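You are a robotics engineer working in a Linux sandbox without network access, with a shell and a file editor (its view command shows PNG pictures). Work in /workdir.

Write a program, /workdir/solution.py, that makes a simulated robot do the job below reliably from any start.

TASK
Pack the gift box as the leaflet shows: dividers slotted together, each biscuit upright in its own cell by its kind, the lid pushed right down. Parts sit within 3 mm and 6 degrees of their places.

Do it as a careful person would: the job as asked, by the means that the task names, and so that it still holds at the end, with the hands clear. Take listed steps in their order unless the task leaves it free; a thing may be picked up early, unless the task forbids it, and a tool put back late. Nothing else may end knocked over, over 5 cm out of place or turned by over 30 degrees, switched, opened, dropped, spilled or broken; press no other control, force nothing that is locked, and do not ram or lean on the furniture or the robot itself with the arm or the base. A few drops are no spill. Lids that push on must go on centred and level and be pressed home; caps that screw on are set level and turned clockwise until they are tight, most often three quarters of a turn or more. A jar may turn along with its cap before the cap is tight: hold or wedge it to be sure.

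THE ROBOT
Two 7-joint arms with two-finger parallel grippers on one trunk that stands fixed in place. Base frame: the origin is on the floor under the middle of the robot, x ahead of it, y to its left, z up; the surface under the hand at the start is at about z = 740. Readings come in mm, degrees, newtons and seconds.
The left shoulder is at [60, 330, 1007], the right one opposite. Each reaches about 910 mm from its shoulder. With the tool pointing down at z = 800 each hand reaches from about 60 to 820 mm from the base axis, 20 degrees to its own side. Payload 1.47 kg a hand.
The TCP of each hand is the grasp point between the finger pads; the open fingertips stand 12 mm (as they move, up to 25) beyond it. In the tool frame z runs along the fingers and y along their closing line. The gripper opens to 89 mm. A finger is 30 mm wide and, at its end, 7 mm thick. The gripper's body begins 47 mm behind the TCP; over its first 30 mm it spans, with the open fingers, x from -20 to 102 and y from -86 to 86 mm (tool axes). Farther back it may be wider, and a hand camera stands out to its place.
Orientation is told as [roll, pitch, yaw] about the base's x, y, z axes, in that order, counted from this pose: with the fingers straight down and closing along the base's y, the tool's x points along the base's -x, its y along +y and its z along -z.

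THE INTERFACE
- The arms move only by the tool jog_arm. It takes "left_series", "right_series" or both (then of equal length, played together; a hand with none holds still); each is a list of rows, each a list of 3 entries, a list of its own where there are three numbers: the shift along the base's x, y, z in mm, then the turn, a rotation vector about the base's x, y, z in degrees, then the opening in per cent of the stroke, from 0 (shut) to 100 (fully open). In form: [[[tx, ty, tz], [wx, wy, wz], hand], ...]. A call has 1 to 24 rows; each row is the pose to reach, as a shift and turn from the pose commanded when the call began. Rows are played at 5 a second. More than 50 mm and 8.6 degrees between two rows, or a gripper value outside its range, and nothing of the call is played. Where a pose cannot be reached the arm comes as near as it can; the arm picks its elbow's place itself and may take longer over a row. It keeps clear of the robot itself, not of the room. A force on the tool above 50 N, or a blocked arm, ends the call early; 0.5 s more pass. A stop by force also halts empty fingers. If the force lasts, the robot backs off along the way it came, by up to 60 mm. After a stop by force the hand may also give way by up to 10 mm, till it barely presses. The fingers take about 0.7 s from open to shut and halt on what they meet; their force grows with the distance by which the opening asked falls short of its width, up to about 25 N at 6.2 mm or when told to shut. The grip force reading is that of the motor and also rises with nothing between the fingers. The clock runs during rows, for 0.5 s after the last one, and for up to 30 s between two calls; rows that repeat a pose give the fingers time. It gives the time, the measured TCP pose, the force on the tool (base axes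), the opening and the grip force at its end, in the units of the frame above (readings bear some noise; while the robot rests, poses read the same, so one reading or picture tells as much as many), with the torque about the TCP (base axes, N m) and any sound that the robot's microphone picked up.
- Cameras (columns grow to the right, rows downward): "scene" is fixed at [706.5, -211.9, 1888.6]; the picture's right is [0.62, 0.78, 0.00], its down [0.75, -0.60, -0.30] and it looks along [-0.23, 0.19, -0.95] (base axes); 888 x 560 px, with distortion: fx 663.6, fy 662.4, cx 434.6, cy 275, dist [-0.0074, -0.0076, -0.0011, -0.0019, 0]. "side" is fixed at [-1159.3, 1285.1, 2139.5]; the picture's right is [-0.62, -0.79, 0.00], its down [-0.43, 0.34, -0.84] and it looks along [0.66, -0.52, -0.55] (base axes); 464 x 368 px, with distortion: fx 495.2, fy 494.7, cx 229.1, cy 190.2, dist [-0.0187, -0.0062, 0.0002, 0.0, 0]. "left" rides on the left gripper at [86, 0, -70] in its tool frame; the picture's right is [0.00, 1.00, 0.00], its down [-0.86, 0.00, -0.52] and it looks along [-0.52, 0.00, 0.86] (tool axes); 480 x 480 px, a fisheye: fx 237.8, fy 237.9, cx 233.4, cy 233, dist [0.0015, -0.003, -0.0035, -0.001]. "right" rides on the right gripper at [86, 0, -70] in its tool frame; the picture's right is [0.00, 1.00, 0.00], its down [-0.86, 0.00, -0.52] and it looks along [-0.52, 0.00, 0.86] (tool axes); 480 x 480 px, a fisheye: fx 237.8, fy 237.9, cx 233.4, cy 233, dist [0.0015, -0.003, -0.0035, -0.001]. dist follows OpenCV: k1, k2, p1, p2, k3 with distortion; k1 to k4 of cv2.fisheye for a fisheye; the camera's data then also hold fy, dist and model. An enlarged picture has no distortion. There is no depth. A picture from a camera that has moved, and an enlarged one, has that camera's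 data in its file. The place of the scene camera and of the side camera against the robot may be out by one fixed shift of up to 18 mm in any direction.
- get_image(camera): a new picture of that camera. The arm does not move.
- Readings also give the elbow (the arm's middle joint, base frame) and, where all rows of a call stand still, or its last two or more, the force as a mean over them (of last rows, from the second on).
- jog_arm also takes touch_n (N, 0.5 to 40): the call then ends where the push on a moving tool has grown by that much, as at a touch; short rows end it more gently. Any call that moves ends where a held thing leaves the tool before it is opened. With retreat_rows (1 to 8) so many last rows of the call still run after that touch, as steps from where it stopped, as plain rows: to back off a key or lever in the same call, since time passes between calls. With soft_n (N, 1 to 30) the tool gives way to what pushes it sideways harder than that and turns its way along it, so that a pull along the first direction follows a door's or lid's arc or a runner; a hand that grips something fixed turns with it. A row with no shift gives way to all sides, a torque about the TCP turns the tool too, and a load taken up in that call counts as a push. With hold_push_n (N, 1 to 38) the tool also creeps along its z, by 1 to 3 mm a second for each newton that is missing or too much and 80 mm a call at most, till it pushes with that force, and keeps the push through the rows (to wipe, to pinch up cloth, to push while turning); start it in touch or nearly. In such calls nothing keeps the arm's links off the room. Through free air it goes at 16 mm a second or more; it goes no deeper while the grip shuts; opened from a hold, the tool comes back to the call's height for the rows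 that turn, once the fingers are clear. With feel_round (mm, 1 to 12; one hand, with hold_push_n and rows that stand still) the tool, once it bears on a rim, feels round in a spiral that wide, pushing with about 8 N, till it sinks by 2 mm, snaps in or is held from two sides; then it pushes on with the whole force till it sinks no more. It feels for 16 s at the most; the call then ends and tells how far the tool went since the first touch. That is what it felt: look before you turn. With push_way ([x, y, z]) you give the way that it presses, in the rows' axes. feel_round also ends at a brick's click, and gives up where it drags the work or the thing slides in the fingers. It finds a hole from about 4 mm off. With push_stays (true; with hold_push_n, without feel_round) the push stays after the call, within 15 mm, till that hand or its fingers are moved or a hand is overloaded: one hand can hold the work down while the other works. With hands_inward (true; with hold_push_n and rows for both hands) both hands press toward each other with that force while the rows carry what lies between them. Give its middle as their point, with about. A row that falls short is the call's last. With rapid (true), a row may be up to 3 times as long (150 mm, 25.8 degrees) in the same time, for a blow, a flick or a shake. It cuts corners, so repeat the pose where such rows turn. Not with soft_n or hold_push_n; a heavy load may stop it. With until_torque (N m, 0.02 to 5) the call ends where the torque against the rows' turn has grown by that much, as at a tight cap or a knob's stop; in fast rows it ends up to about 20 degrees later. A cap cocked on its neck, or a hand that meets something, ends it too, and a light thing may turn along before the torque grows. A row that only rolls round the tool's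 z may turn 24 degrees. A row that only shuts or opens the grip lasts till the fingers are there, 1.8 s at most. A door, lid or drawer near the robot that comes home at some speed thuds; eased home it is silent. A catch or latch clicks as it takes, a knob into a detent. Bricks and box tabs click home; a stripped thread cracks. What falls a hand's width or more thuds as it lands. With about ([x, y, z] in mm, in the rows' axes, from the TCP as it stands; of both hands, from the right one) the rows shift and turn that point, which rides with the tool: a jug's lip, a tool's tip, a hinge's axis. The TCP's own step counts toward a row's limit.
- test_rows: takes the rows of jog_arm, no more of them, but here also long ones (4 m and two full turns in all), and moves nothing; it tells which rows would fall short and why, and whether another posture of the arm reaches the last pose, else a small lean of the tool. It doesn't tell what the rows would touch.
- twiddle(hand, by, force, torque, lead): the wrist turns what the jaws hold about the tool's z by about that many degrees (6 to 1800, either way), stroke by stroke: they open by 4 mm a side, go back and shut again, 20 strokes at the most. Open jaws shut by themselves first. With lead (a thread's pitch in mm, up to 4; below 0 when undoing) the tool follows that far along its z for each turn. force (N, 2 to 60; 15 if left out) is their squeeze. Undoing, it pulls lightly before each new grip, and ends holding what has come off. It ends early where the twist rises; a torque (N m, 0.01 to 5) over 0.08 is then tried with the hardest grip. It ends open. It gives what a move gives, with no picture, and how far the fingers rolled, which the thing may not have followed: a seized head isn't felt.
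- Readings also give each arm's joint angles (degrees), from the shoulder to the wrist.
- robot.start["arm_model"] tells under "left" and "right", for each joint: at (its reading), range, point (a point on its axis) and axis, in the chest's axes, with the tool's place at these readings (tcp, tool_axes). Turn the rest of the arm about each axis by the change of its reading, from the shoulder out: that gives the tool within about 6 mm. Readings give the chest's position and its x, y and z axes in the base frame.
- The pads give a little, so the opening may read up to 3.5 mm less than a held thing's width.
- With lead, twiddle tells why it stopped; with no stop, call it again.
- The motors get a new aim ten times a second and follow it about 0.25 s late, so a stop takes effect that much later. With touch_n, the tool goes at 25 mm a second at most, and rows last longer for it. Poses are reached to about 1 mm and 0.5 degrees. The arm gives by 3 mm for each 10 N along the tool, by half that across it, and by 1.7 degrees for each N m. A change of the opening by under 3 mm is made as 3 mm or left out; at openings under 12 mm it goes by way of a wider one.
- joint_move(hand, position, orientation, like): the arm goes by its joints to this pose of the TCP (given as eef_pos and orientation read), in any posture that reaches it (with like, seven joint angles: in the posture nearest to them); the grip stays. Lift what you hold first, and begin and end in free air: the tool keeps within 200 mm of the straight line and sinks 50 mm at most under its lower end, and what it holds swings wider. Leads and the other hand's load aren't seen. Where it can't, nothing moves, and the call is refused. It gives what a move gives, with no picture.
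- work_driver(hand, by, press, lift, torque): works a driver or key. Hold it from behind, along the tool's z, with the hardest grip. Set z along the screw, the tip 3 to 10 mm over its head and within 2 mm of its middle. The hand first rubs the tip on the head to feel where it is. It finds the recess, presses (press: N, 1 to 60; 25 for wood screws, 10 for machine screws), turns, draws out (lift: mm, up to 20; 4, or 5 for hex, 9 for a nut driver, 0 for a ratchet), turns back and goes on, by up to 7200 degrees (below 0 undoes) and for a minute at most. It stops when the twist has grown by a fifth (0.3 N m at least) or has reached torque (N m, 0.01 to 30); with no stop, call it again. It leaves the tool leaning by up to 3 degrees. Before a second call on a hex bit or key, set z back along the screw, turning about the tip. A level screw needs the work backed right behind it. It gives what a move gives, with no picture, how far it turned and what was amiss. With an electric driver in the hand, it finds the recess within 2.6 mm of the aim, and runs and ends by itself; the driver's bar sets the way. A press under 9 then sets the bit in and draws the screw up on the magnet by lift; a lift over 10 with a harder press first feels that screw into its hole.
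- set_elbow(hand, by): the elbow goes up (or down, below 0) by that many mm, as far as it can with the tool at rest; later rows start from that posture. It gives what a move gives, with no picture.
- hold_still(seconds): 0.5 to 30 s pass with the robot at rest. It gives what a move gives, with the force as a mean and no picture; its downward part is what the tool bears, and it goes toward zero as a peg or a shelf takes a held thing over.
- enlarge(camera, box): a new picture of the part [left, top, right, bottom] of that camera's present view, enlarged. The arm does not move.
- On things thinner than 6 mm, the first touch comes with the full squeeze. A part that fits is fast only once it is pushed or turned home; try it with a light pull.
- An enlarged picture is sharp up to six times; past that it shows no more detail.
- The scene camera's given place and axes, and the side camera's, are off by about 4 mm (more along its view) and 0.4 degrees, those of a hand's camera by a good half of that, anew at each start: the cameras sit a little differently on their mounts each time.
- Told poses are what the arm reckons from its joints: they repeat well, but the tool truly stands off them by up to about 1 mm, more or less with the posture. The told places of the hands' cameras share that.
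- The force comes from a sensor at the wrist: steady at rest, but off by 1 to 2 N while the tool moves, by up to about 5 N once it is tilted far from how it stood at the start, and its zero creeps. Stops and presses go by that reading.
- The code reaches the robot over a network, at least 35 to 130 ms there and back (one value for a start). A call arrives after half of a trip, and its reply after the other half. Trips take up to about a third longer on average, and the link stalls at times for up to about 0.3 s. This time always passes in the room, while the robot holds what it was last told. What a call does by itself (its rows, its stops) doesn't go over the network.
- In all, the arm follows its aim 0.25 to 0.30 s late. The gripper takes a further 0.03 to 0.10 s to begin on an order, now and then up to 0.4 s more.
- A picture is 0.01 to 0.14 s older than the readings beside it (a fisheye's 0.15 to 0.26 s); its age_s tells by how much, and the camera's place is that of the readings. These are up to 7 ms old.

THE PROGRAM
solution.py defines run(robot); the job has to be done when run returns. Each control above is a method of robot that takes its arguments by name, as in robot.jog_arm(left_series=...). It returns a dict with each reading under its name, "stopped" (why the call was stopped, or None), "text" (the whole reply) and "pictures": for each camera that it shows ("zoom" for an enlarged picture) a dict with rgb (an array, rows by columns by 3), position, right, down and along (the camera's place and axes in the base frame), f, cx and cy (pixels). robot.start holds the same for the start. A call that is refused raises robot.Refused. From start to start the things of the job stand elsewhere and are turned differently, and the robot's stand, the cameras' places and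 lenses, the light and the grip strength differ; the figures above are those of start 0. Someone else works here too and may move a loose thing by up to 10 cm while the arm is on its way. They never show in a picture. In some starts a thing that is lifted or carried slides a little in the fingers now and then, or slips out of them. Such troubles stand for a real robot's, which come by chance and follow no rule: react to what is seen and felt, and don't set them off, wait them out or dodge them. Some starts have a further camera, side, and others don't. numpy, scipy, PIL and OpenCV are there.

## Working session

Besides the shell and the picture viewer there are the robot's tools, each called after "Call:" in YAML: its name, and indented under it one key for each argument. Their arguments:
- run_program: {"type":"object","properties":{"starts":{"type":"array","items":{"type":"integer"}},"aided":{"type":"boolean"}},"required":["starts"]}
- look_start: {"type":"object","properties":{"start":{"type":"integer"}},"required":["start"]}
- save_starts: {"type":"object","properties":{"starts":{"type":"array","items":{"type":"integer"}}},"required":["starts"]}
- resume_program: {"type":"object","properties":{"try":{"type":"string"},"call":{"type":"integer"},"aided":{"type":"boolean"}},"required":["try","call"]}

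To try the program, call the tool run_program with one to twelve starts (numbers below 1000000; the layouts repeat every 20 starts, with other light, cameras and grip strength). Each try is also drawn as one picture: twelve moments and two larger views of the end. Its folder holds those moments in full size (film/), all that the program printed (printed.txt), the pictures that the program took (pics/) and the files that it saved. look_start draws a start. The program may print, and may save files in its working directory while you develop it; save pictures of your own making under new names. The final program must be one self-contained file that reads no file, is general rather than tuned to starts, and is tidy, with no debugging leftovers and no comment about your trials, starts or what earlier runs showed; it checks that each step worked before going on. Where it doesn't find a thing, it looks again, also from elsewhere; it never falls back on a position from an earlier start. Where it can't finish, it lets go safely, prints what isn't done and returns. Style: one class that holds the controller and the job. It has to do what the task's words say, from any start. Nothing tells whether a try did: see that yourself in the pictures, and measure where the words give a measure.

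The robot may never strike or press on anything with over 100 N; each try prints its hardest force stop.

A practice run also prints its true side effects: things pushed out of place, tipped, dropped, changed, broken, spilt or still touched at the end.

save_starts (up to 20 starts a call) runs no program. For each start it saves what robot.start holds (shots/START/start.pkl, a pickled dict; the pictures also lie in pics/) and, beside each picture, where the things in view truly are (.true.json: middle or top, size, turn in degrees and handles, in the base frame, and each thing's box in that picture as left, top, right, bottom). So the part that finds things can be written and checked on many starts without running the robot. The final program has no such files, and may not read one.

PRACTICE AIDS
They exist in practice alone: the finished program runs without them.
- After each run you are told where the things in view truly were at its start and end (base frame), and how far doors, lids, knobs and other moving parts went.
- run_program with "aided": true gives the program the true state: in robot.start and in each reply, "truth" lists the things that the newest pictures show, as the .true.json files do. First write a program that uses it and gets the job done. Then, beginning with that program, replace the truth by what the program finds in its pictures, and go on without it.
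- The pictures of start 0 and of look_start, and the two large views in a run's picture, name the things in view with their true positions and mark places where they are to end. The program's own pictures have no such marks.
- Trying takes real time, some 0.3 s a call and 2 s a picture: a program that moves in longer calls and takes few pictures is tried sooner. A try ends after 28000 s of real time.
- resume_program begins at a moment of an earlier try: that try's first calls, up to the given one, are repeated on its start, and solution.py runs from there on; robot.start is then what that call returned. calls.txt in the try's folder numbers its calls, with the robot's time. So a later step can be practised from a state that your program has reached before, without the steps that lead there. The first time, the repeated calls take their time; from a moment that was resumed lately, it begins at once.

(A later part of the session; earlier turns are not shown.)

View /workdir/v/m.png

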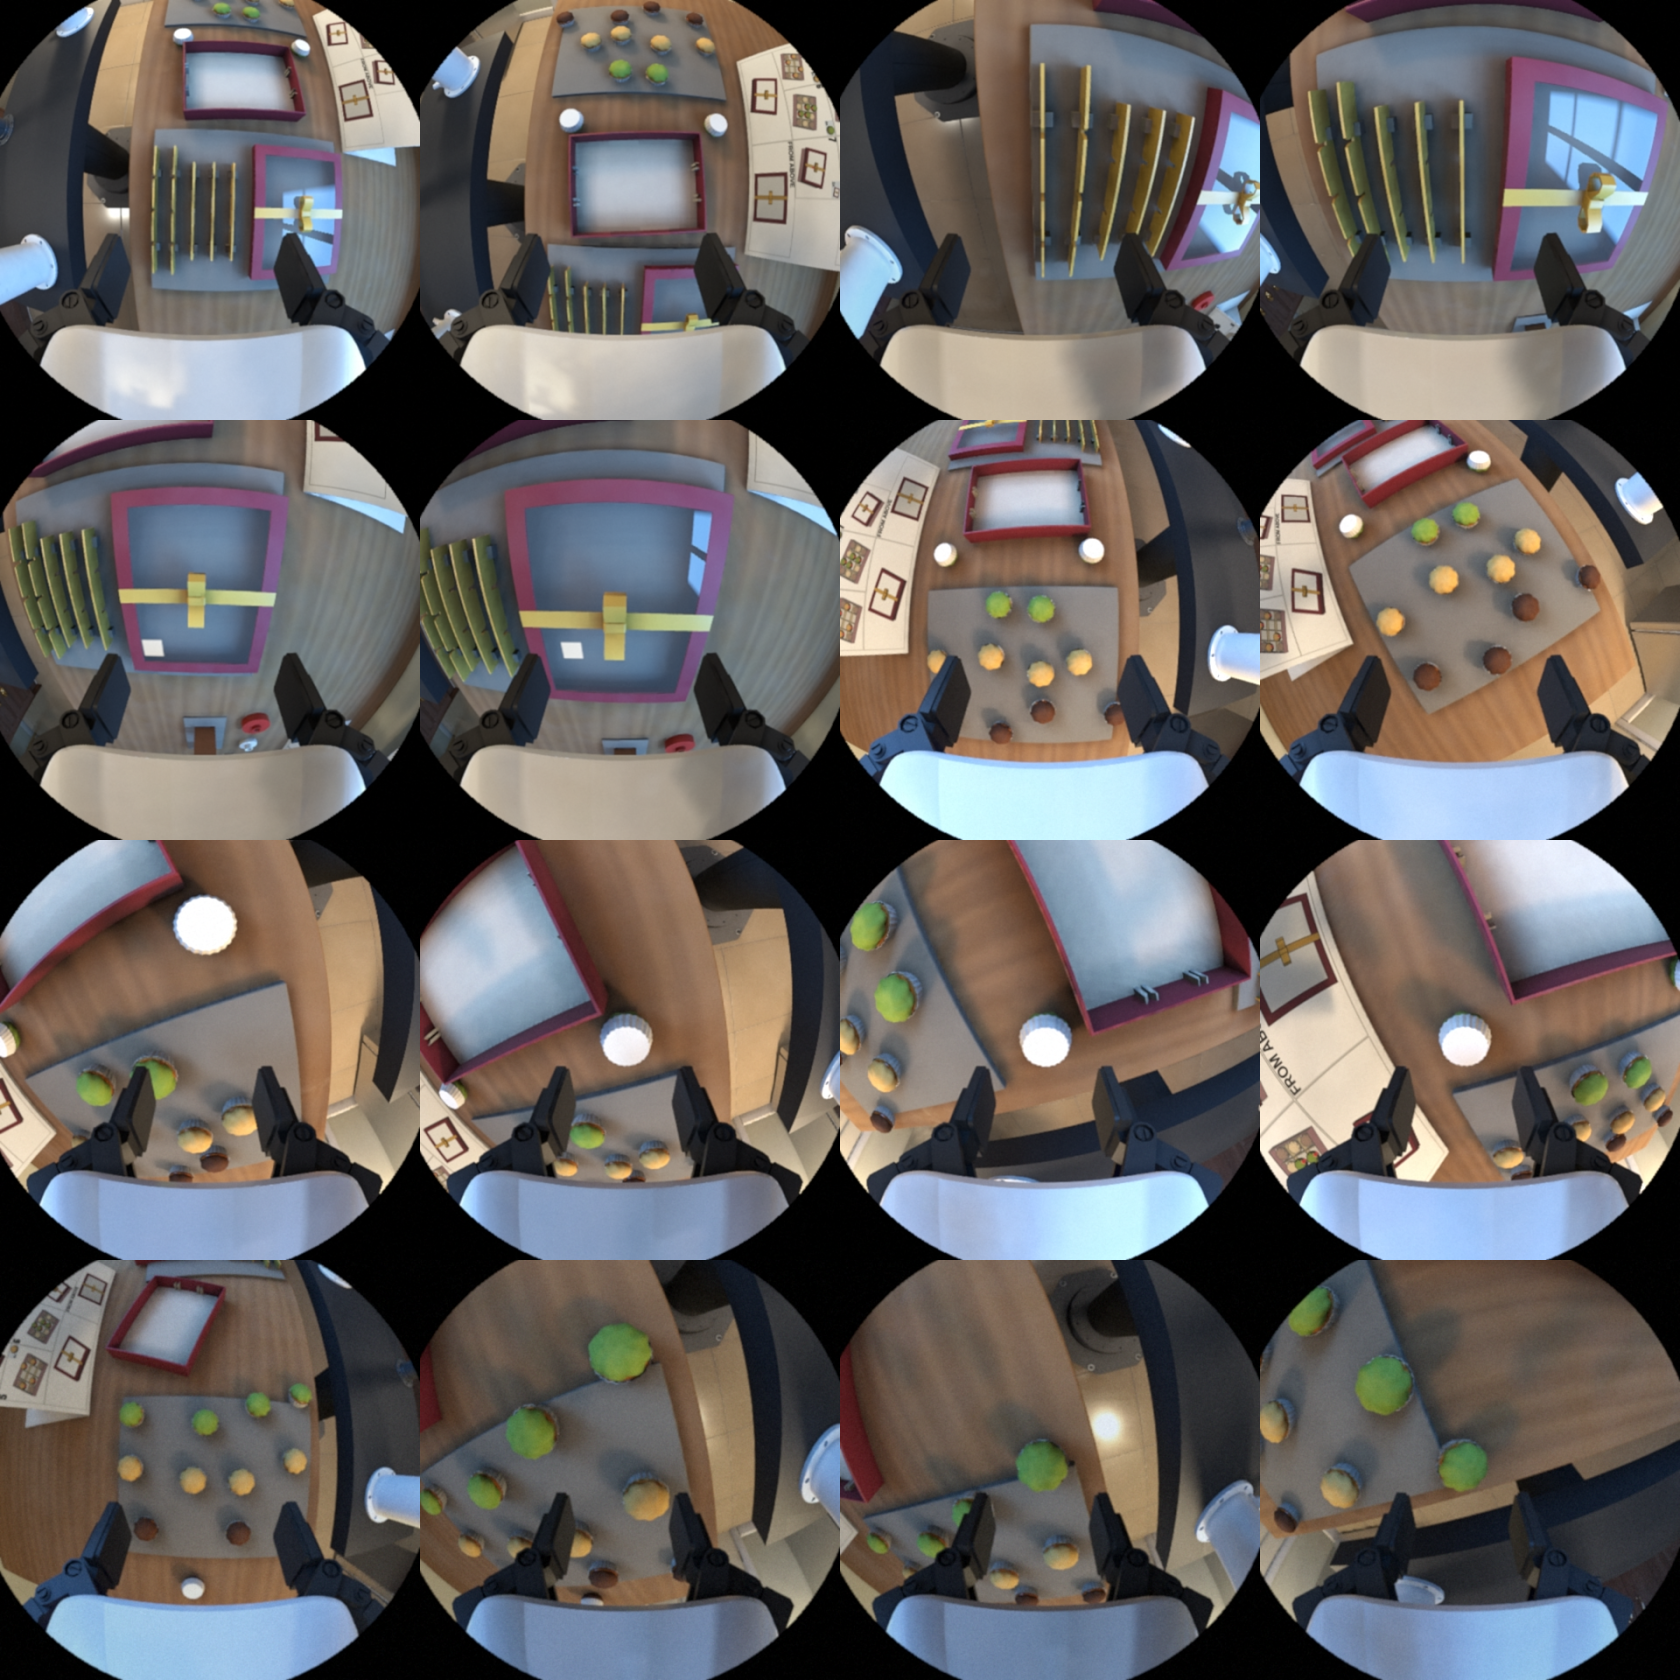

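Call:
run_program:
  starts: [20,21,23,24,25,27,28,29,30]
  aided: true

```text
start 20: the program ran to its end; ended at 50 s after 41 calls; force stops 0; side effects: none; picture: runs/011_start20/film.png
truly, at the start (base frame, mm): gift box middle [531.0, 58.0, 761.0], turned 41.0 degrees; long divider middle [297.0, -251.0, 762.0], turned -90.0 degrees; long divider middle [328.0, -252.0, 762.0], turned -90.0 degrees; short divider middle [359.0, -252.0, 762.0], turned -90.0 degrees; short divider middle [390.0, -252.0, 762.0], turned -90.0 degrees; short divider middle [421.0, -252.0, 762.0], turned -90.0 degrees; chocolate sandwich biscuit middle [336.0, 472.0, 766.0], turned -41.0 degrees; vanilla sandwich biscuit middle [351.0, 364.0, 766.0], turned 112.0 degrees; pistachio sandwich biscuit middle [349.0, 279.0, 766.0], turned 135.0 degrees; chocolate sandwich biscuit middle [429.0, 447.0, 766.0], turned 158.0 degrees; vanilla sandwich biscuit middle [427.0, 362.0, 766.0], turned -179.0 degrees; pistachio sandwich biscuit middle [424.0, 245.0, 766.0], turned 53.0 degrees; pistachio sandwich biscuit middle [515.0, 246.0, 766.0], turned 170.0 degrees; vanilla sandwich biscuit middle [503.0, 360.0, 766.0], turned -110.0 degrees; chocolate sandwich biscuit middle [505.0, 445.0, 766.0], turned -87.0 degrees; pistachio sandwich biscuit middle [593.0, 270.0, 766.0], turned -37.0 degrees
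truly, at the end (base frame, mm): gift box middle [531.0, 58.0, 761.0], turned 41.0 degrees; long divider middle [297.0, -251.0, 762.0], turned -90.0 degrees; long divider middle [328.0, -252.0, 762.0], turned -90.0 degrees; short divider middle [359.0, -252.0, 762.0], turned -90.0 degrees; short divider middle [390.0, -252.0, 762.0], turned -90.0 degrees; short divider middle [421.0, -252.0, 762.0], turned -90.0 degrees; chocolate sandwich biscuit middle [336.0, 472.0, 766.0], turned -41.0 degrees; vanilla sandwich biscuit middle [351.0, 364.0, 766.0], turned 112.0 degrees; pistachio sandwich biscuit middle [349.0, 279.0, 766.0], turned 135.0 degrees; chocolate sandwich biscuit middle [429.0, 447.0, 766.0], turned 158.0 degrees; vanilla sandwich biscuit middle [427.0, 362.0, 766.0], turned -179.0 degrees; pistachio sandwich biscuit middle [424.0, 245.0, 766.0], turned 53.0 degrees; pistachio sandwich biscuit middle [515.0, 246.0, 766.0], turned 170.0 degrees; vanilla sandwich biscuit middle [503.0, 360.0, 766.0], turned -110.0 degrees; chocolate sandwich biscuit middle [505.0, 445.0, 766.0], turned -87.0 degrees; pistachio sandwich biscuit middle [593.0, 270.0, 766.0], turned -37.0 degrees
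jm right 2 [3.5, -27.1, -5.8, 133.9, -2.6, 73.1, -91.0] None
jm left 2 [2.1, -26.9, -4.5, 133.8, -2.1, 73.1, -91.3] None
10
vani [351.0, 364.0, 766.0] 0
choc [336.0, 472.0, 766.0] 0
vani [427.0, 362.0, 766.0] 0

start 21: the program ran to its end; ended at 56 s after 41 calls; force stops 0; side effects: none; picture: runs/011_start21/film.png
truly, at the start (base frame, mm): gift box middle [475.0, 105.0, 761.0], turned -92.0 degrees; long divider middle [237.0, -217.0, 762.0], turned -88.0 degrees; long divider middle [268.0, -216.0, 762.0], turned -88.0 degrees; short divider middle [299.0, -215.0, 762.0], turned -88.0 degrees; short divider middle [330.0, -214.0, 762.0], turned -88.0 degrees; short divider middle [361.0, -213.0, 762.0], turned -88.0 degrees; chocolate sandwich biscuit middle [254.0, 506.0, 766.0], turned -38.0 degrees; vanilla sandwich biscuit middle [255.0, 404.0, 766.0], turned 59.0 degrees; pistachio sandwich biscuit middle [288.0, 300.0, 766.0], turned 138.0 degrees; chocolate sandwich biscuit middle [354.0, 508.0, 766.0], turned 61.0 degrees; vanilla sandwich biscuit middle [327.0, 377.0, 766.0], turned 125.0 degrees; pistachio sandwich biscuit middle [364.0, 302.0, 766.0], turned -153.0 degrees; pistachio sandwich biscuit middle [440.0, 305.0, 766.0], turned -130.0 degrees; vanilla sandwich biscuit middle [437.0, 390.0, 766.0], turned -107.0 degrees; chocolate sandwich biscuit middle [457.0, 496.0, 766.0], turned -67.0 degrees; pistachio sandwich biscuit middle [537.0, 283.0, 766.0], turned 117.0 degrees
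truly, at the end (base frame, mm): gift box middle [475.0, 105.0, 761.0], turned -92.0 degrees; long divider middle [237.0, -217.0, 762.0], turned -88.0 degrees; long divider middle [268.0, -216.0, 762.0], turned -88.0 degrees; short divider middle [299.0, -215.0, 762.0], turned -88.0 degrees; short divider middle [330.0, -214.0, 762.0], turned -88.0 degrees; short divider middle [361.0, -213.0, 762.0], turned -88.0 degrees; chocolate sandwich biscuit middle [254.0, 506.0, 766.0], turned -38.0 degrees; vanilla sandwich biscuit middle [255.0, 404.0, 766.0], turned 59.0 degrees; pistachio sandwich biscuit middle [288.0, 300.0, 766.0], turned 138.0 degrees; chocolate sandwich biscuit middle [354.0, 508.0, 766.0], turned 61.0 degrees; vanilla sandwich biscuit middle [327.0, 377.0, 766.0], turned 125.0 degrees; pistachio sandwich biscuit middle [364.0, 302.0, 766.0], turned -153.0 degrees; pistachio sandwich biscuit middle [440.0, 305.0, 766.0], turned -130.0 degrees; vanilla sandwich biscuit middle [437.0, 390.0, 766.0], turned -107.0 degrees; chocolate sandwich biscuit middle [457.0, 496.0, 766.0], turned -67.0 degrees; pistachio sandwich biscuit middle [537.0, 283.0, 766.0], turned 117.0 degrees
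jm right 3 [1.5, -27.0, -3.9, 133.8, -1.8, 73.0, -91.5] None
jm left 6 [2.9, -27.2, -5.0, 134.0, -2.6, 73.0, -90.9] None
10
vani [437.0, 390.0, 766.0] 0
pist [537.0, 283.0, 766.0] 0
vani [255.0, 404.0, 766.0] 0

start 23: the program ran to its end; ended at 49 s after 41 calls; force stops 0; side effects: none; picture: runs/011_start23/film.png
truly, at the start (base frame, mm): gift box middle [484.0, -52.0, 761.0], turned -3.0 degrees; long divider middle [252.0, -340.0, 762.0], turned -91.0 degrees; long divider middle [283.0, -341.0, 762.0], turned -91.0 degrees; short divider middle [314.0, -341.0, 762.0], turned -91.0 degrees; short divider middle [345.0, -342.0, 762.0], turned -91.0 degrees; short divider middle [376.0, -342.0, 762.0], turned -91.0 degrees; chocolate sandwich biscuit middle [286.0, 309.0, 766.0], turned 88.0 degrees; vanilla sandwich biscuit middle [261.0, 248.0, 766.0], turned -81.0 degrees; pistachio sandwich biscuit middle [256.0, 94.0, 766.0], turned -38.0 degrees; chocolate sandwich biscuit middle [381.0, 307.0, 766.0], turned 149.0 degrees; vanilla sandwich biscuit middle [361.0, 237.0, 766.0], turned 177.0 degrees; pistachio sandwich biscuit middle [356.0, 136.0, 766.0], turned -157.0 degrees; pistachio sandwich biscuit middle [432.0, 133.0, 766.0], turned -134.0 degrees; vanilla sandwich biscuit middle [435.0, 218.0, 766.0], turned -111.0 degrees; chocolate sandwich biscuit middle [486.0, 350.0, 766.0], turned 73.0 degrees; pistachio sandwich biscuit middle [525.0, 121.0, 766.0], turned -132.0 degrees
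truly, at the end (base frame, mm): gift box middle [484.0, -52.0, 761.0], turned -3.0 degrees; long divider middle [252.0, -340.0, 762.0], turned -91.0 degrees; long divider middle [283.0, -341.0, 762.0], turned -91.0 degrees; short divider middle [314.0, -341.0, 762.0], turned -91.0 degrees; short divider middle [345.0, -342.0, 762.0], turned -91.0 degrees; short divider middle [376.0, -342.0, 762.0], turned -91.0 degrees; chocolate sandwich biscuit middle [286.0, 309.0, 766.0], turned 88.0 degrees; vanilla sandwich biscuit middle [261.0, 248.0, 766.0], turned -81.0 degrees; pistachio sandwich biscuit middle [256.0, 94.0, 766.0], turned -38.0 degrees; chocolate sandwich biscuit middle [381.0, 307.0, 766.0], turned 149.0 degrees; vanilla sandwich biscuit middle [361.0, 237.0, 766.0], turned 177.0 degrees; pistachio sandwich biscuit middle [356.0, 136.0, 766.0], turned -157.0 degrees; pistachio sandwich biscuit middle [432.0, 133.0, 766.0], turned -134.0 degrees; vanilla sandwich biscuit middle [435.0, 218.0, 766.0], turned -111.0 degrees; chocolate sandwich biscuit middle [486.0, 350.0, 766.0], turned 73.0 degrees; pistachio sandwich biscuit middle [525.0, 121.0, 766.0], turned -132.0 degrees
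jm right 2 [1.9, -27.0, -4.4, 133.8, -2.0, 73.1, -91.3] None
jm left 2 [1.7, -27.1, -4.4, 133.8, -1.9, 73.2, -91.7] None
10
choc [286.0, 309.0, 766.0] 0
vani [435.0, 218.0, 766.0] 0
choc [381.0, 307.0, 766.0] 0

start 24: the program ran to its end; ended at 54 s after 41 calls; force stops 0; side effects: none; picture: runs/011_start24/film.png
truly, at the start (base frame, mm): gift box middle [452.0, 55.0, 761.0], turned -101.0 degrees; long divider middle [305.0, -240.0, 762.0], turned -90.0 degrees; long divider middle [336.0, -240.0, 762.0], turned -90.0 degrees; short divider middle [367.0, -240.0, 762.0], turned -90.0 degrees; short divider middle [398.0, -240.0, 762.0], turned -90.0 degrees; short divider middle [429.0, -240.0, 762.0], turned -90.0 degrees; chocolate sandwich biscuit middle [296.0, 421.0, 766.0], turned 87.0 degrees; vanilla sandwich biscuit middle [346.0, 333.0, 766.0], turned 74.0 degrees; pistachio sandwich biscuit middle [304.0, 207.0, 766.0], turned 28.0 degrees; chocolate sandwich biscuit middle [405.0, 443.0, 766.0], turned -36.0 degrees; vanilla sandwich biscuit middle [413.0, 340.0, 766.0], turned -179.0 degrees; pistachio sandwich biscuit middle [421.0, 274.0, 766.0], turned -12.0 degrees; pistachio sandwich biscuit middle [487.0, 253.0, 766.0], turned -133.0 degrees; vanilla sandwich biscuit middle [489.0, 338.0, 766.0], turned -110.0 degrees; chocolate sandwich biscuit middle [488.0, 466.0, 766.0], turned 34.0 degrees; pistachio sandwich biscuit middle [589.0, 264.0, 766.0], turned 101.0 degrees
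truly, at the end (base frame, mm): gift box middle [452.0, 55.0, 761.0], turned -101.0 degrees; long divider middle [305.0, -240.0, 762.0], turned -90.0 degrees; long divider middle [336.0, -240.0, 762.0], turned -90.0 degrees; short divider middle [367.0, -240.0, 762.0], turned -90.0 degrees; short divider middle [398.0, -240.0, 762.0], turned -90.0 degrees; short divider middle [429.0, -240.0, 762.0], turned -90.0 degrees; chocolate sandwich biscuit middle [296.0, 421.0, 766.0], turned 87.0 degrees; vanilla sandwich biscuit middle [346.0, 333.0, 766.0], turned 74.0 degrees; pistachio sandwich biscuit middle [304.0, 207.0, 766.0], turned 28.0 degrees; chocolate sandwich biscuit middle [405.0, 443.0, 766.0], turned -36.0 degrees; vanilla sandwich biscuit middle [413.0, 340.0, 766.0], turned -179.0 degrees; pistachio sandwich biscuit middle [421.0, 274.0, 766.0], turned -12.0 degrees; pistachio sandwich biscuit middle [487.0, 253.0, 766.0], turned -133.0 degrees; vanilla sandwich biscuit middle [489.0, 338.0, 766.0], turned -110.0 degrees; chocolate sandwich biscuit middle [488.0, 466.0, 766.0], turned 34.0 degrees; pistachio sandwich biscuit middle [589.0, 264.0, 766.0], turned 101.0 degrees
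jm right 2 [3.2, -27.1, -5.6, 133.9, -2.5, 73.1, -91.1] None
jm left 6 [1.3, -27.1, -4.0, 133.9, -1.8, 73.0, -91.6] None
10
pist [304.0, 207.0, 766.0] 0
pist [421.0, 274.0, 766.0] 0
pist [487.0, 253.0, 766.0] 0

start 25: the program ran to its end; ended at 49 s after 41 calls; force stops 0; side effects: none; picture: runs/011_start25/film.png
truly, at the start (base frame, mm): gift box middle [512.0, 45.0, 761.0], turned -81.0 degrees; long divider middle [290.0, -265.0, 762.0], turned -86.0 degrees; long divider middle [320.0, -263.0, 762.0], turned -86.0 degrees; short divider middle [351.0, -261.0, 762.0], turned -86.0 degrees; short divider middle [382.0, -259.0, 762.0], turned -86.0 degrees; short divider middle [413.0, -257.0, 762.0], turned -86.0 degrees; chocolate sandwich biscuit middle [356.0, 442.0, 766.0], turned -129.0 degrees; vanilla sandwich biscuit middle [332.0, 372.0, 766.0], turned -113.0 degrees; pistachio sandwich biscuit middle [338.0, 254.0, 766.0], turned -15.0 degrees; chocolate sandwich biscuit middle [427.0, 425.0, 766.0], turned 159.0 degrees; vanilla sandwich biscuit middle [427.0, 340.0, 766.0], turned -178.0 degrees; pistachio sandwich biscuit middle [427.0, 255.0, 766.0], turned -155.0 degrees; pistachio sandwich biscuit middle [503.0, 255.0, 766.0], turned -132.0 degrees; vanilla sandwich biscuit middle [503.0, 340.0, 766.0], turned -109.0 degrees; chocolate sandwich biscuit middle [535.0, 455.0, 766.0], turned 13.0 degrees; pistachio sandwich biscuit middle [570.0, 204.0, 766.0], turned 1.0 degrees
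truly, at the end (base frame, mm): gift box middle [512.0, 45.0, 761.0], turned -81.0 degrees; long divider middle [290.0, -265.0, 762.0], turned -86.0 degrees; long divider middle [320.0, -263.0, 762.0], turned -86.0 degrees; short divider middle [351.0, -261.0, 762.0], turned -86.0 degrees; short divider middle [382.0, -259.0, 762.0], turned -86.0 degrees; short divider middle [413.0, -257.0, 762.0], turned -86.0 degrees; chocolate sandwich biscuit middle [356.0, 442.0, 766.0], turned -129.0 degrees; vanilla sandwich biscuit middle [332.0, 372.0, 766.0], turned -113.0 degrees; pistachio sandwich biscuit middle [338.0, 254.0, 766.0], turned -15.0 degrees; chocolate sandwich biscuit middle [427.0, 425.0, 766.0], turned 159.0 degrees; vanilla sandwich biscuit middle [427.0, 340.0, 766.0], turned -178.0 degrees; pistachio sandwich biscuit middle [427.0, 255.0, 766.0], turned -155.0 degrees; pistachio sandwich biscuit middle [503.0, 255.0, 766.0], turned -132.0 degrees; vanilla sandwich biscuit middle [503.0, 340.0, 766.0], turned -109.0 degrees; chocolate sandwich biscuit middle [535.0, 455.0, 766.0], turned 13.0 degrees; pistachio sandwich biscuit middle [570.0, 204.0, 766.0], turned 1.0 degrees
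jm right 2 [1.3, -27.1, -3.8, 133.9, -1.9, 73.0, -91.4] None
jm left 2 [1.8, -26.8, -4.3, 133.7, -2.1, 73.3, -91.3] None
10
vani [427.0, 340.0, 766.0] 0
choc [356.0, 442.0, 766.0] 0
pist [338.0, 254.0, 766.0] 0

start 27: the program ran to its end; ended at 51 s after 41 calls; force stops 0; side effects: none; picture: runs/011_start27/film.png
truly, at the start (base frame, mm): gift box middle [506.0, 16.0, 761.0], turned -157.0 degrees; long divider middle [307.0, -261.0, 762.0], turned -91.0 degrees; long divider middle [338.0, -261.0, 762.0], turned -91.0 degrees; short divider middle [369.0, -261.0, 762.0], turned -91.0 degrees; short divider middle [400.0, -262.0, 762.0], turned -91.0 degrees; short divider middle [431.0, -262.0, 762.0], turned -91.0 degrees; chocolate sandwich biscuit middle [303.0, 386.0, 766.0], turned -114.0 degrees; vanilla sandwich biscuit middle [347.0, 301.0, 766.0], turned 32.0 degrees; pistachio sandwich biscuit middle [351.0, 205.0, 766.0], turned 136.0 degrees; chocolate sandwich biscuit middle [437.0, 406.0, 766.0], turned -126.0 degrees; vanilla sandwich biscuit middle [427.0, 290.0, 766.0], turned -178.0 degrees; pistachio sandwich biscuit middle [427.0, 205.0, 766.0], turned -155.0 degrees; pistachio sandwich biscuit middle [503.0, 205.0, 766.0], turned -132.0 degrees; vanilla sandwich biscuit middle [503.0, 290.0, 766.0], turned -109.0 degrees; chocolate sandwich biscuit middle [503.0, 375.0, 766.0], turned -86.0 degrees; pistachio sandwich biscuit middle [609.0, 191.0, 766.0], turned -56.0 degrees
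truly, at the end (base frame, mm): gift box middle [506.0, 16.0, 761.0], turned -157.0 degrees; long divider middle [307.0, -261.0, 762.0], turned -91.0 degrees; long divider middle [338.0, -261.0, 762.0], turned -91.0 degrees; short divider middle [369.0, -261.0, 762.0], turned -91.0 degrees; short divider middle [400.0, -262.0, 762.0], turned -91.0 degrees; short divider middle [431.0, -262.0, 762.0], turned -91.0 degrees; chocolate sandwich biscuit middle [303.0, 386.0, 766.0], turned -114.0 degrees; vanilla sandwich biscuit middle [347.0, 301.0, 766.0], turned 32.0 degrees; pistachio sandwich biscuit middle [351.0, 205.0, 766.0], turned 136.0 degrees; chocolate sandwich biscuit middle [437.0, 406.0, 766.0], turned -126.0 degrees; vanilla sandwich biscuit middle [427.0, 290.0, 766.0], turned -178.0 degrees; pistachio sandwich biscuit middle [427.0, 205.0, 766.0], turned -155.0 degrees; pistachio sandwich biscuit middle [503.0, 205.0, 766.0], turned -132.0 degrees; vanilla sandwich biscuit middle [503.0, 290.0, 766.0], turned -109.0 degrees; chocolate sandwich biscuit middle [503.0, 375.0, 766.0], turned -86.0 degrees; pistachio sandwich biscuit middle [609.0, 191.0, 766.0], turned -56.0 degrees
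jm right 2 [1.7, -27.0, -4.2, 133.8, -2.1, 73.2, -91.4] None
jm left 2 [1.4, -26.8, -4.0, 133.6, -1.9, 73.3, -91.6] None
10
choc [303.0, 386.0, 766.0] 0
vani [427.0, 290.0, 766.0] 0
choc [437.0, 406.0, 766.0] 0

start 28: the program ran to its end; ended at 57 s after 41 calls; force stops 0; side effects: none; picture: runs/011_start28/film.png
truly, at the start (base frame, mm): gift box middle [430.0, 90.0, 761.0], turned -91.0 degrees; long divider middle [245.0, -223.0, 762.0], turned -92.0 degrees; long divider middle [276.0, -224.0, 762.0], turned -92.0 degrees; short divider middle [307.0, -226.0, 762.0], turned -92.0 degrees; short divider middle [338.0, -227.0, 762.0], turned -92.0 degrees; short divider middle [369.0, -228.0, 762.0], turned -92.0 degrees; chocolate sandwich biscuit middle [291.0, 512.0, 766.0], turned 67.0 degrees; vanilla sandwich biscuit middle [300.0, 404.0, 766.0], turned -25.0 degrees; pistachio sandwich biscuit middle [279.0, 272.0, 766.0], turned 162.0 degrees; chocolate sandwich biscuit middle [373.0, 507.0, 766.0], turned 82.0 degrees; vanilla sandwich biscuit middle [377.0, 390.0, 766.0], turned -178.0 degrees; pistachio sandwich biscuit middle [378.0, 254.0, 766.0], turned 64.0 degrees; pistachio sandwich biscuit middle [446.0, 289.0, 766.0], turned 1.0 degrees; vanilla sandwich biscuit middle [453.0, 390.0, 766.0], turned -109.0 degrees; chocolate sandwich biscuit middle [467.0, 508.0, 766.0], turned -149.0 degrees; pistachio sandwich biscuit middle [529.0, 305.0, 766.0], turned -63.0 degrees
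truly, at the end (base frame, mm): gift box middle [430.0, 90.0, 761.0], turned -91.0 degrees; long divider middle [245.0, -223.0, 762.0], turned -92.0 degrees; long divider middle [276.0, -224.0, 762.0], turned -92.0 degrees; short divider middle [307.0, -226.0, 762.0], turned -92.0 degrees; short divider middle [338.0, -227.0, 762.0], turned -92.0 degrees; short divider middle [369.0, -228.0, 762.0], turned -92.0 degrees; chocolate sandwich biscuit middle [291.0, 512.0, 766.0], turned 67.0 degrees; vanilla sandwich biscuit middle [300.0, 404.0, 766.0], turned -25.0 degrees; pistachio sandwich biscuit middle [279.0, 272.0, 766.0], turned 162.0 degrees; chocolate sandwich biscuit middle [373.0, 507.0, 766.0], turned 82.0 degrees; vanilla sandwich biscuit middle [377.0, 390.0, 766.0], turned -178.0 degrees; pistachio sandwich biscuit middle [378.0, 254.0, 766.0], turned 64.0 degrees; pistachio sandwich biscuit middle [446.0, 289.0, 766.0], turned 1.0 degrees; vanilla sandwich biscuit middle [453.0, 390.0, 766.0], turned -109.0 degrees; chocolate sandwich biscuit middle [467.0, 508.0, 766.0], turned -149.0 degrees; pistachio sandwich biscuit middle [529.0, 305.0, 766.0], turned -63.0 degrees
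jm right 3 [1.7, -26.9, -4.1, 133.7, -2.0, 73.1, -91.5] None
jm left 6 [2.4, -27.1, -4.8, 133.8, -2.2, 73.2, -91.3] None
10
pist [279.0, 272.0, 766.0] 0
vani [377.0, 390.0, 766.0] 0
pist [446.0, 289.0, 766.0] 0

start 29: the program ran to its end; ended at 54 s after 41 calls; force stops 0; side effects: none; picture: runs/011_start29/film.png
truly, at the start (base frame, mm): gift box middle [572.0, 84.0, 761.0], turned -92.0 degrees; long divider middle [405.0, -190.0, 762.0], turned -90.0 degrees; long divider middle [436.0, -190.0, 762.0], turned -90.0 degrees; short divider middle [467.0, -190.0, 762.0], turned -90.0 degrees; short divider middle [498.0, -190.0, 762.0], turned -90.0 degrees; short divider middle [529.0, -190.0, 762.0], turned -90.0 degrees; chocolate sandwich biscuit middle [431.0, 482.0, 766.0], turned 100.0 degrees; vanilla sandwich biscuit middle [444.0, 395.0, 766.0], turned 111.0 degrees; pistachio sandwich biscuit middle [442.0, 243.0, 762.0], turned 8.0 degrees; chocolate sandwich biscuit middle [524.0, 477.0, 766.0], turned 157.0 degrees; vanilla sandwich biscuit middle [520.0, 392.0, 766.0], turned 180.0 degrees; pistachio sandwich biscuit middle [517.0, 307.0, 766.0], turned -157.0 degrees; pistachio sandwich biscuit middle [592.0, 277.0, 766.0], turned -73.0 degrees; vanilla sandwich biscuit middle [596.0, 389.0, 766.0], turned -111.0 degrees; chocolate sandwich biscuit middle [594.0, 515.0, 766.0], turned 158.0 degrees; pistachio sandwich biscuit middle [671.0, 253.0, 766.0], turned 70.0 degrees
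truly, at the end (base frame, mm): gift box middle [572.0, 84.0, 761.0], turned -92.0 degrees; long divider middle [405.0, -190.0, 762.0], turned -90.0 degrees; long divider middle [436.0, -190.0, 762.0], turned -90.0 degrees; short divider middle [467.0, -190.0, 762.0], turned -90.0 degrees; short divider middle [498.0, -190.0, 762.0], turned -90.0 degrees; short divider middle [529.0, -190.0, 762.0], turned -90.0 degrees; chocolate sandwich biscuit middle [431.0, 482.0, 766.0], turned 100.0 degrees; vanilla sandwich biscuit middle [444.0, 395.0, 766.0], turned 111.0 degrees; pistachio sandwich biscuit middle [442.0, 243.0, 762.0], turned 8.0 degrees; chocolate sandwich biscuit middle [524.0, 477.0, 766.0], turned 157.0 degrees; vanilla sandwich biscuit middle [520.0, 392.0, 766.0], turned 180.0 degrees; pistachio sandwich biscuit middle [517.0, 307.0, 766.0], turned -157.0 degrees; pistachio sandwich biscuit middle [592.0, 277.0, 766.0], turned -73.0 degrees; vanilla sandwich biscuit middle [596.0, 389.0, 766.0], turned -111.0 degrees; chocolate sandwich biscuit middle [594.0, 515.0, 766.0], turned 158.0 degrees; pistachio sandwich biscuit middle [671.0, 253.0, 766.0], turned 70.0 degrees
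jm right 2 [1.7, -27.2, -4.3, 134.0, -1.9, 72.9, -91.4] None
jm left 6 [1.2, -27.0, -3.8, 133.9, -1.8, 73.1, -91.8] None
10
pist [442.0, 243.0, 762.0] 27
choc [524.0, 477.0, 766.0] 0
vani [596.0, 389.0, 766.0] 0

start 30: the program ran to its end; ended at 49 s after 41 calls; force stops 0; side effects: none; picture: runs/011_start30/film.png
truly, at the start (base frame, mm): gift box middle [581.0, -1.0, 761.0], turned -91.0 degrees; long divider middle [399.0, -296.0, 762.0], turned -90.0 degrees; long divider middle [430.0, -297.0, 762.0], turned -90.0 degrees; short divider middle [461.0, -297.0, 762.0], turned -90.0 degrees; short divider middle [492.0, -297.0, 762.0], turned -90.0 degrees; short divider middle [523.0, -297.0, 762.0], turned -90.0 degrees; chocolate sandwich biscuit middle [451.0, 375.0, 766.0], turned 90.0 degrees; vanilla sandwich biscuit middle [451.0, 290.0, 766.0], turned 113.0 degrees; pistachio sandwich biscuit middle [429.0, 169.0, 766.0], turned -143.0 degrees; chocolate sandwich biscuit middle [537.0, 365.0, 766.0], turned 177.0 degrees; vanilla sandwich biscuit middle [530.0, 270.0, 766.0], turned -110.0 degrees; pistachio sandwich biscuit middle [525.0, 160.0, 766.0], turned 137.0 degrees; pistachio sandwich biscuit middle [597.0, 159.0, 766.0], turned 8.0 degrees; vanilla sandwich biscuit middle [603.0, 290.0, 766.0], turned -109.0 degrees; chocolate sandwich biscuit middle [597.0, 422.0, 766.0], turned 2.0 degrees; pistachio sandwich biscuit middle [705.0, 136.0, 761.0], turned 101.0 degrees
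truly, at the end (base frame, mm): gift box middle [581.0, -1.0, 761.0], turned -91.0 degrees; long divider middle [399.0, -296.0, 762.0], turned -90.0 degrees; long divider middle [430.0, -297.0, 762.0], turned -90.0 degrees; short divider middle [461.0, -297.0, 762.0], turned -90.0 degrees; short divider middle [492.0, -297.0, 762.0], turned -90.0 degrees; short divider middle [523.0, -297.0, 762.0], turned -90.0 degrees; chocolate sandwich biscuit middle [451.0, 375.0, 766.0], turned 90.0 degrees; vanilla sandwich biscuit middle [451.0, 290.0, 766.0], turned 113.0 degrees; pistachio sandwich biscuit middle [429.0, 169.0, 766.0], turned -143.0 degrees; chocolate sandwich biscuit middle [537.0, 365.0, 766.0], turned 177.0 degrees; vanilla sandwich biscuit middle [509.0, 317.0, 766.0], turned -118.0 degrees; pistachio sandwich biscuit middle [525.0, 160.0, 766.0], turned 137.0 degrees; pistachio sandwich biscuit middle [597.0, 159.0, 766.0], turned 8.0 degrees; vanilla sandwich biscuit middle [603.0, 290.0, 766.0], turned -109.0 degrees; chocolate sandwich biscuit middle [597.0, 422.0, 766.0], turned 2.0 degrees; pistachio sandwich biscuit middle [705.0, 136.0, 761.0], turned 101.0 degrees
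jm right 2 [1.9, -27.0, -4.6, 133.7, -1.9, 73.2, -91.5] None
jm left 2 [1.8, -27.1, -4.1, 133.8, -2.1, 73.1, -90.9] None
10
pist [705.0, 136.0, 761.0] 22
vani [451.0, 290.0, 766.0] 0
pist [597.0, 159.0, 766.0] 0
```

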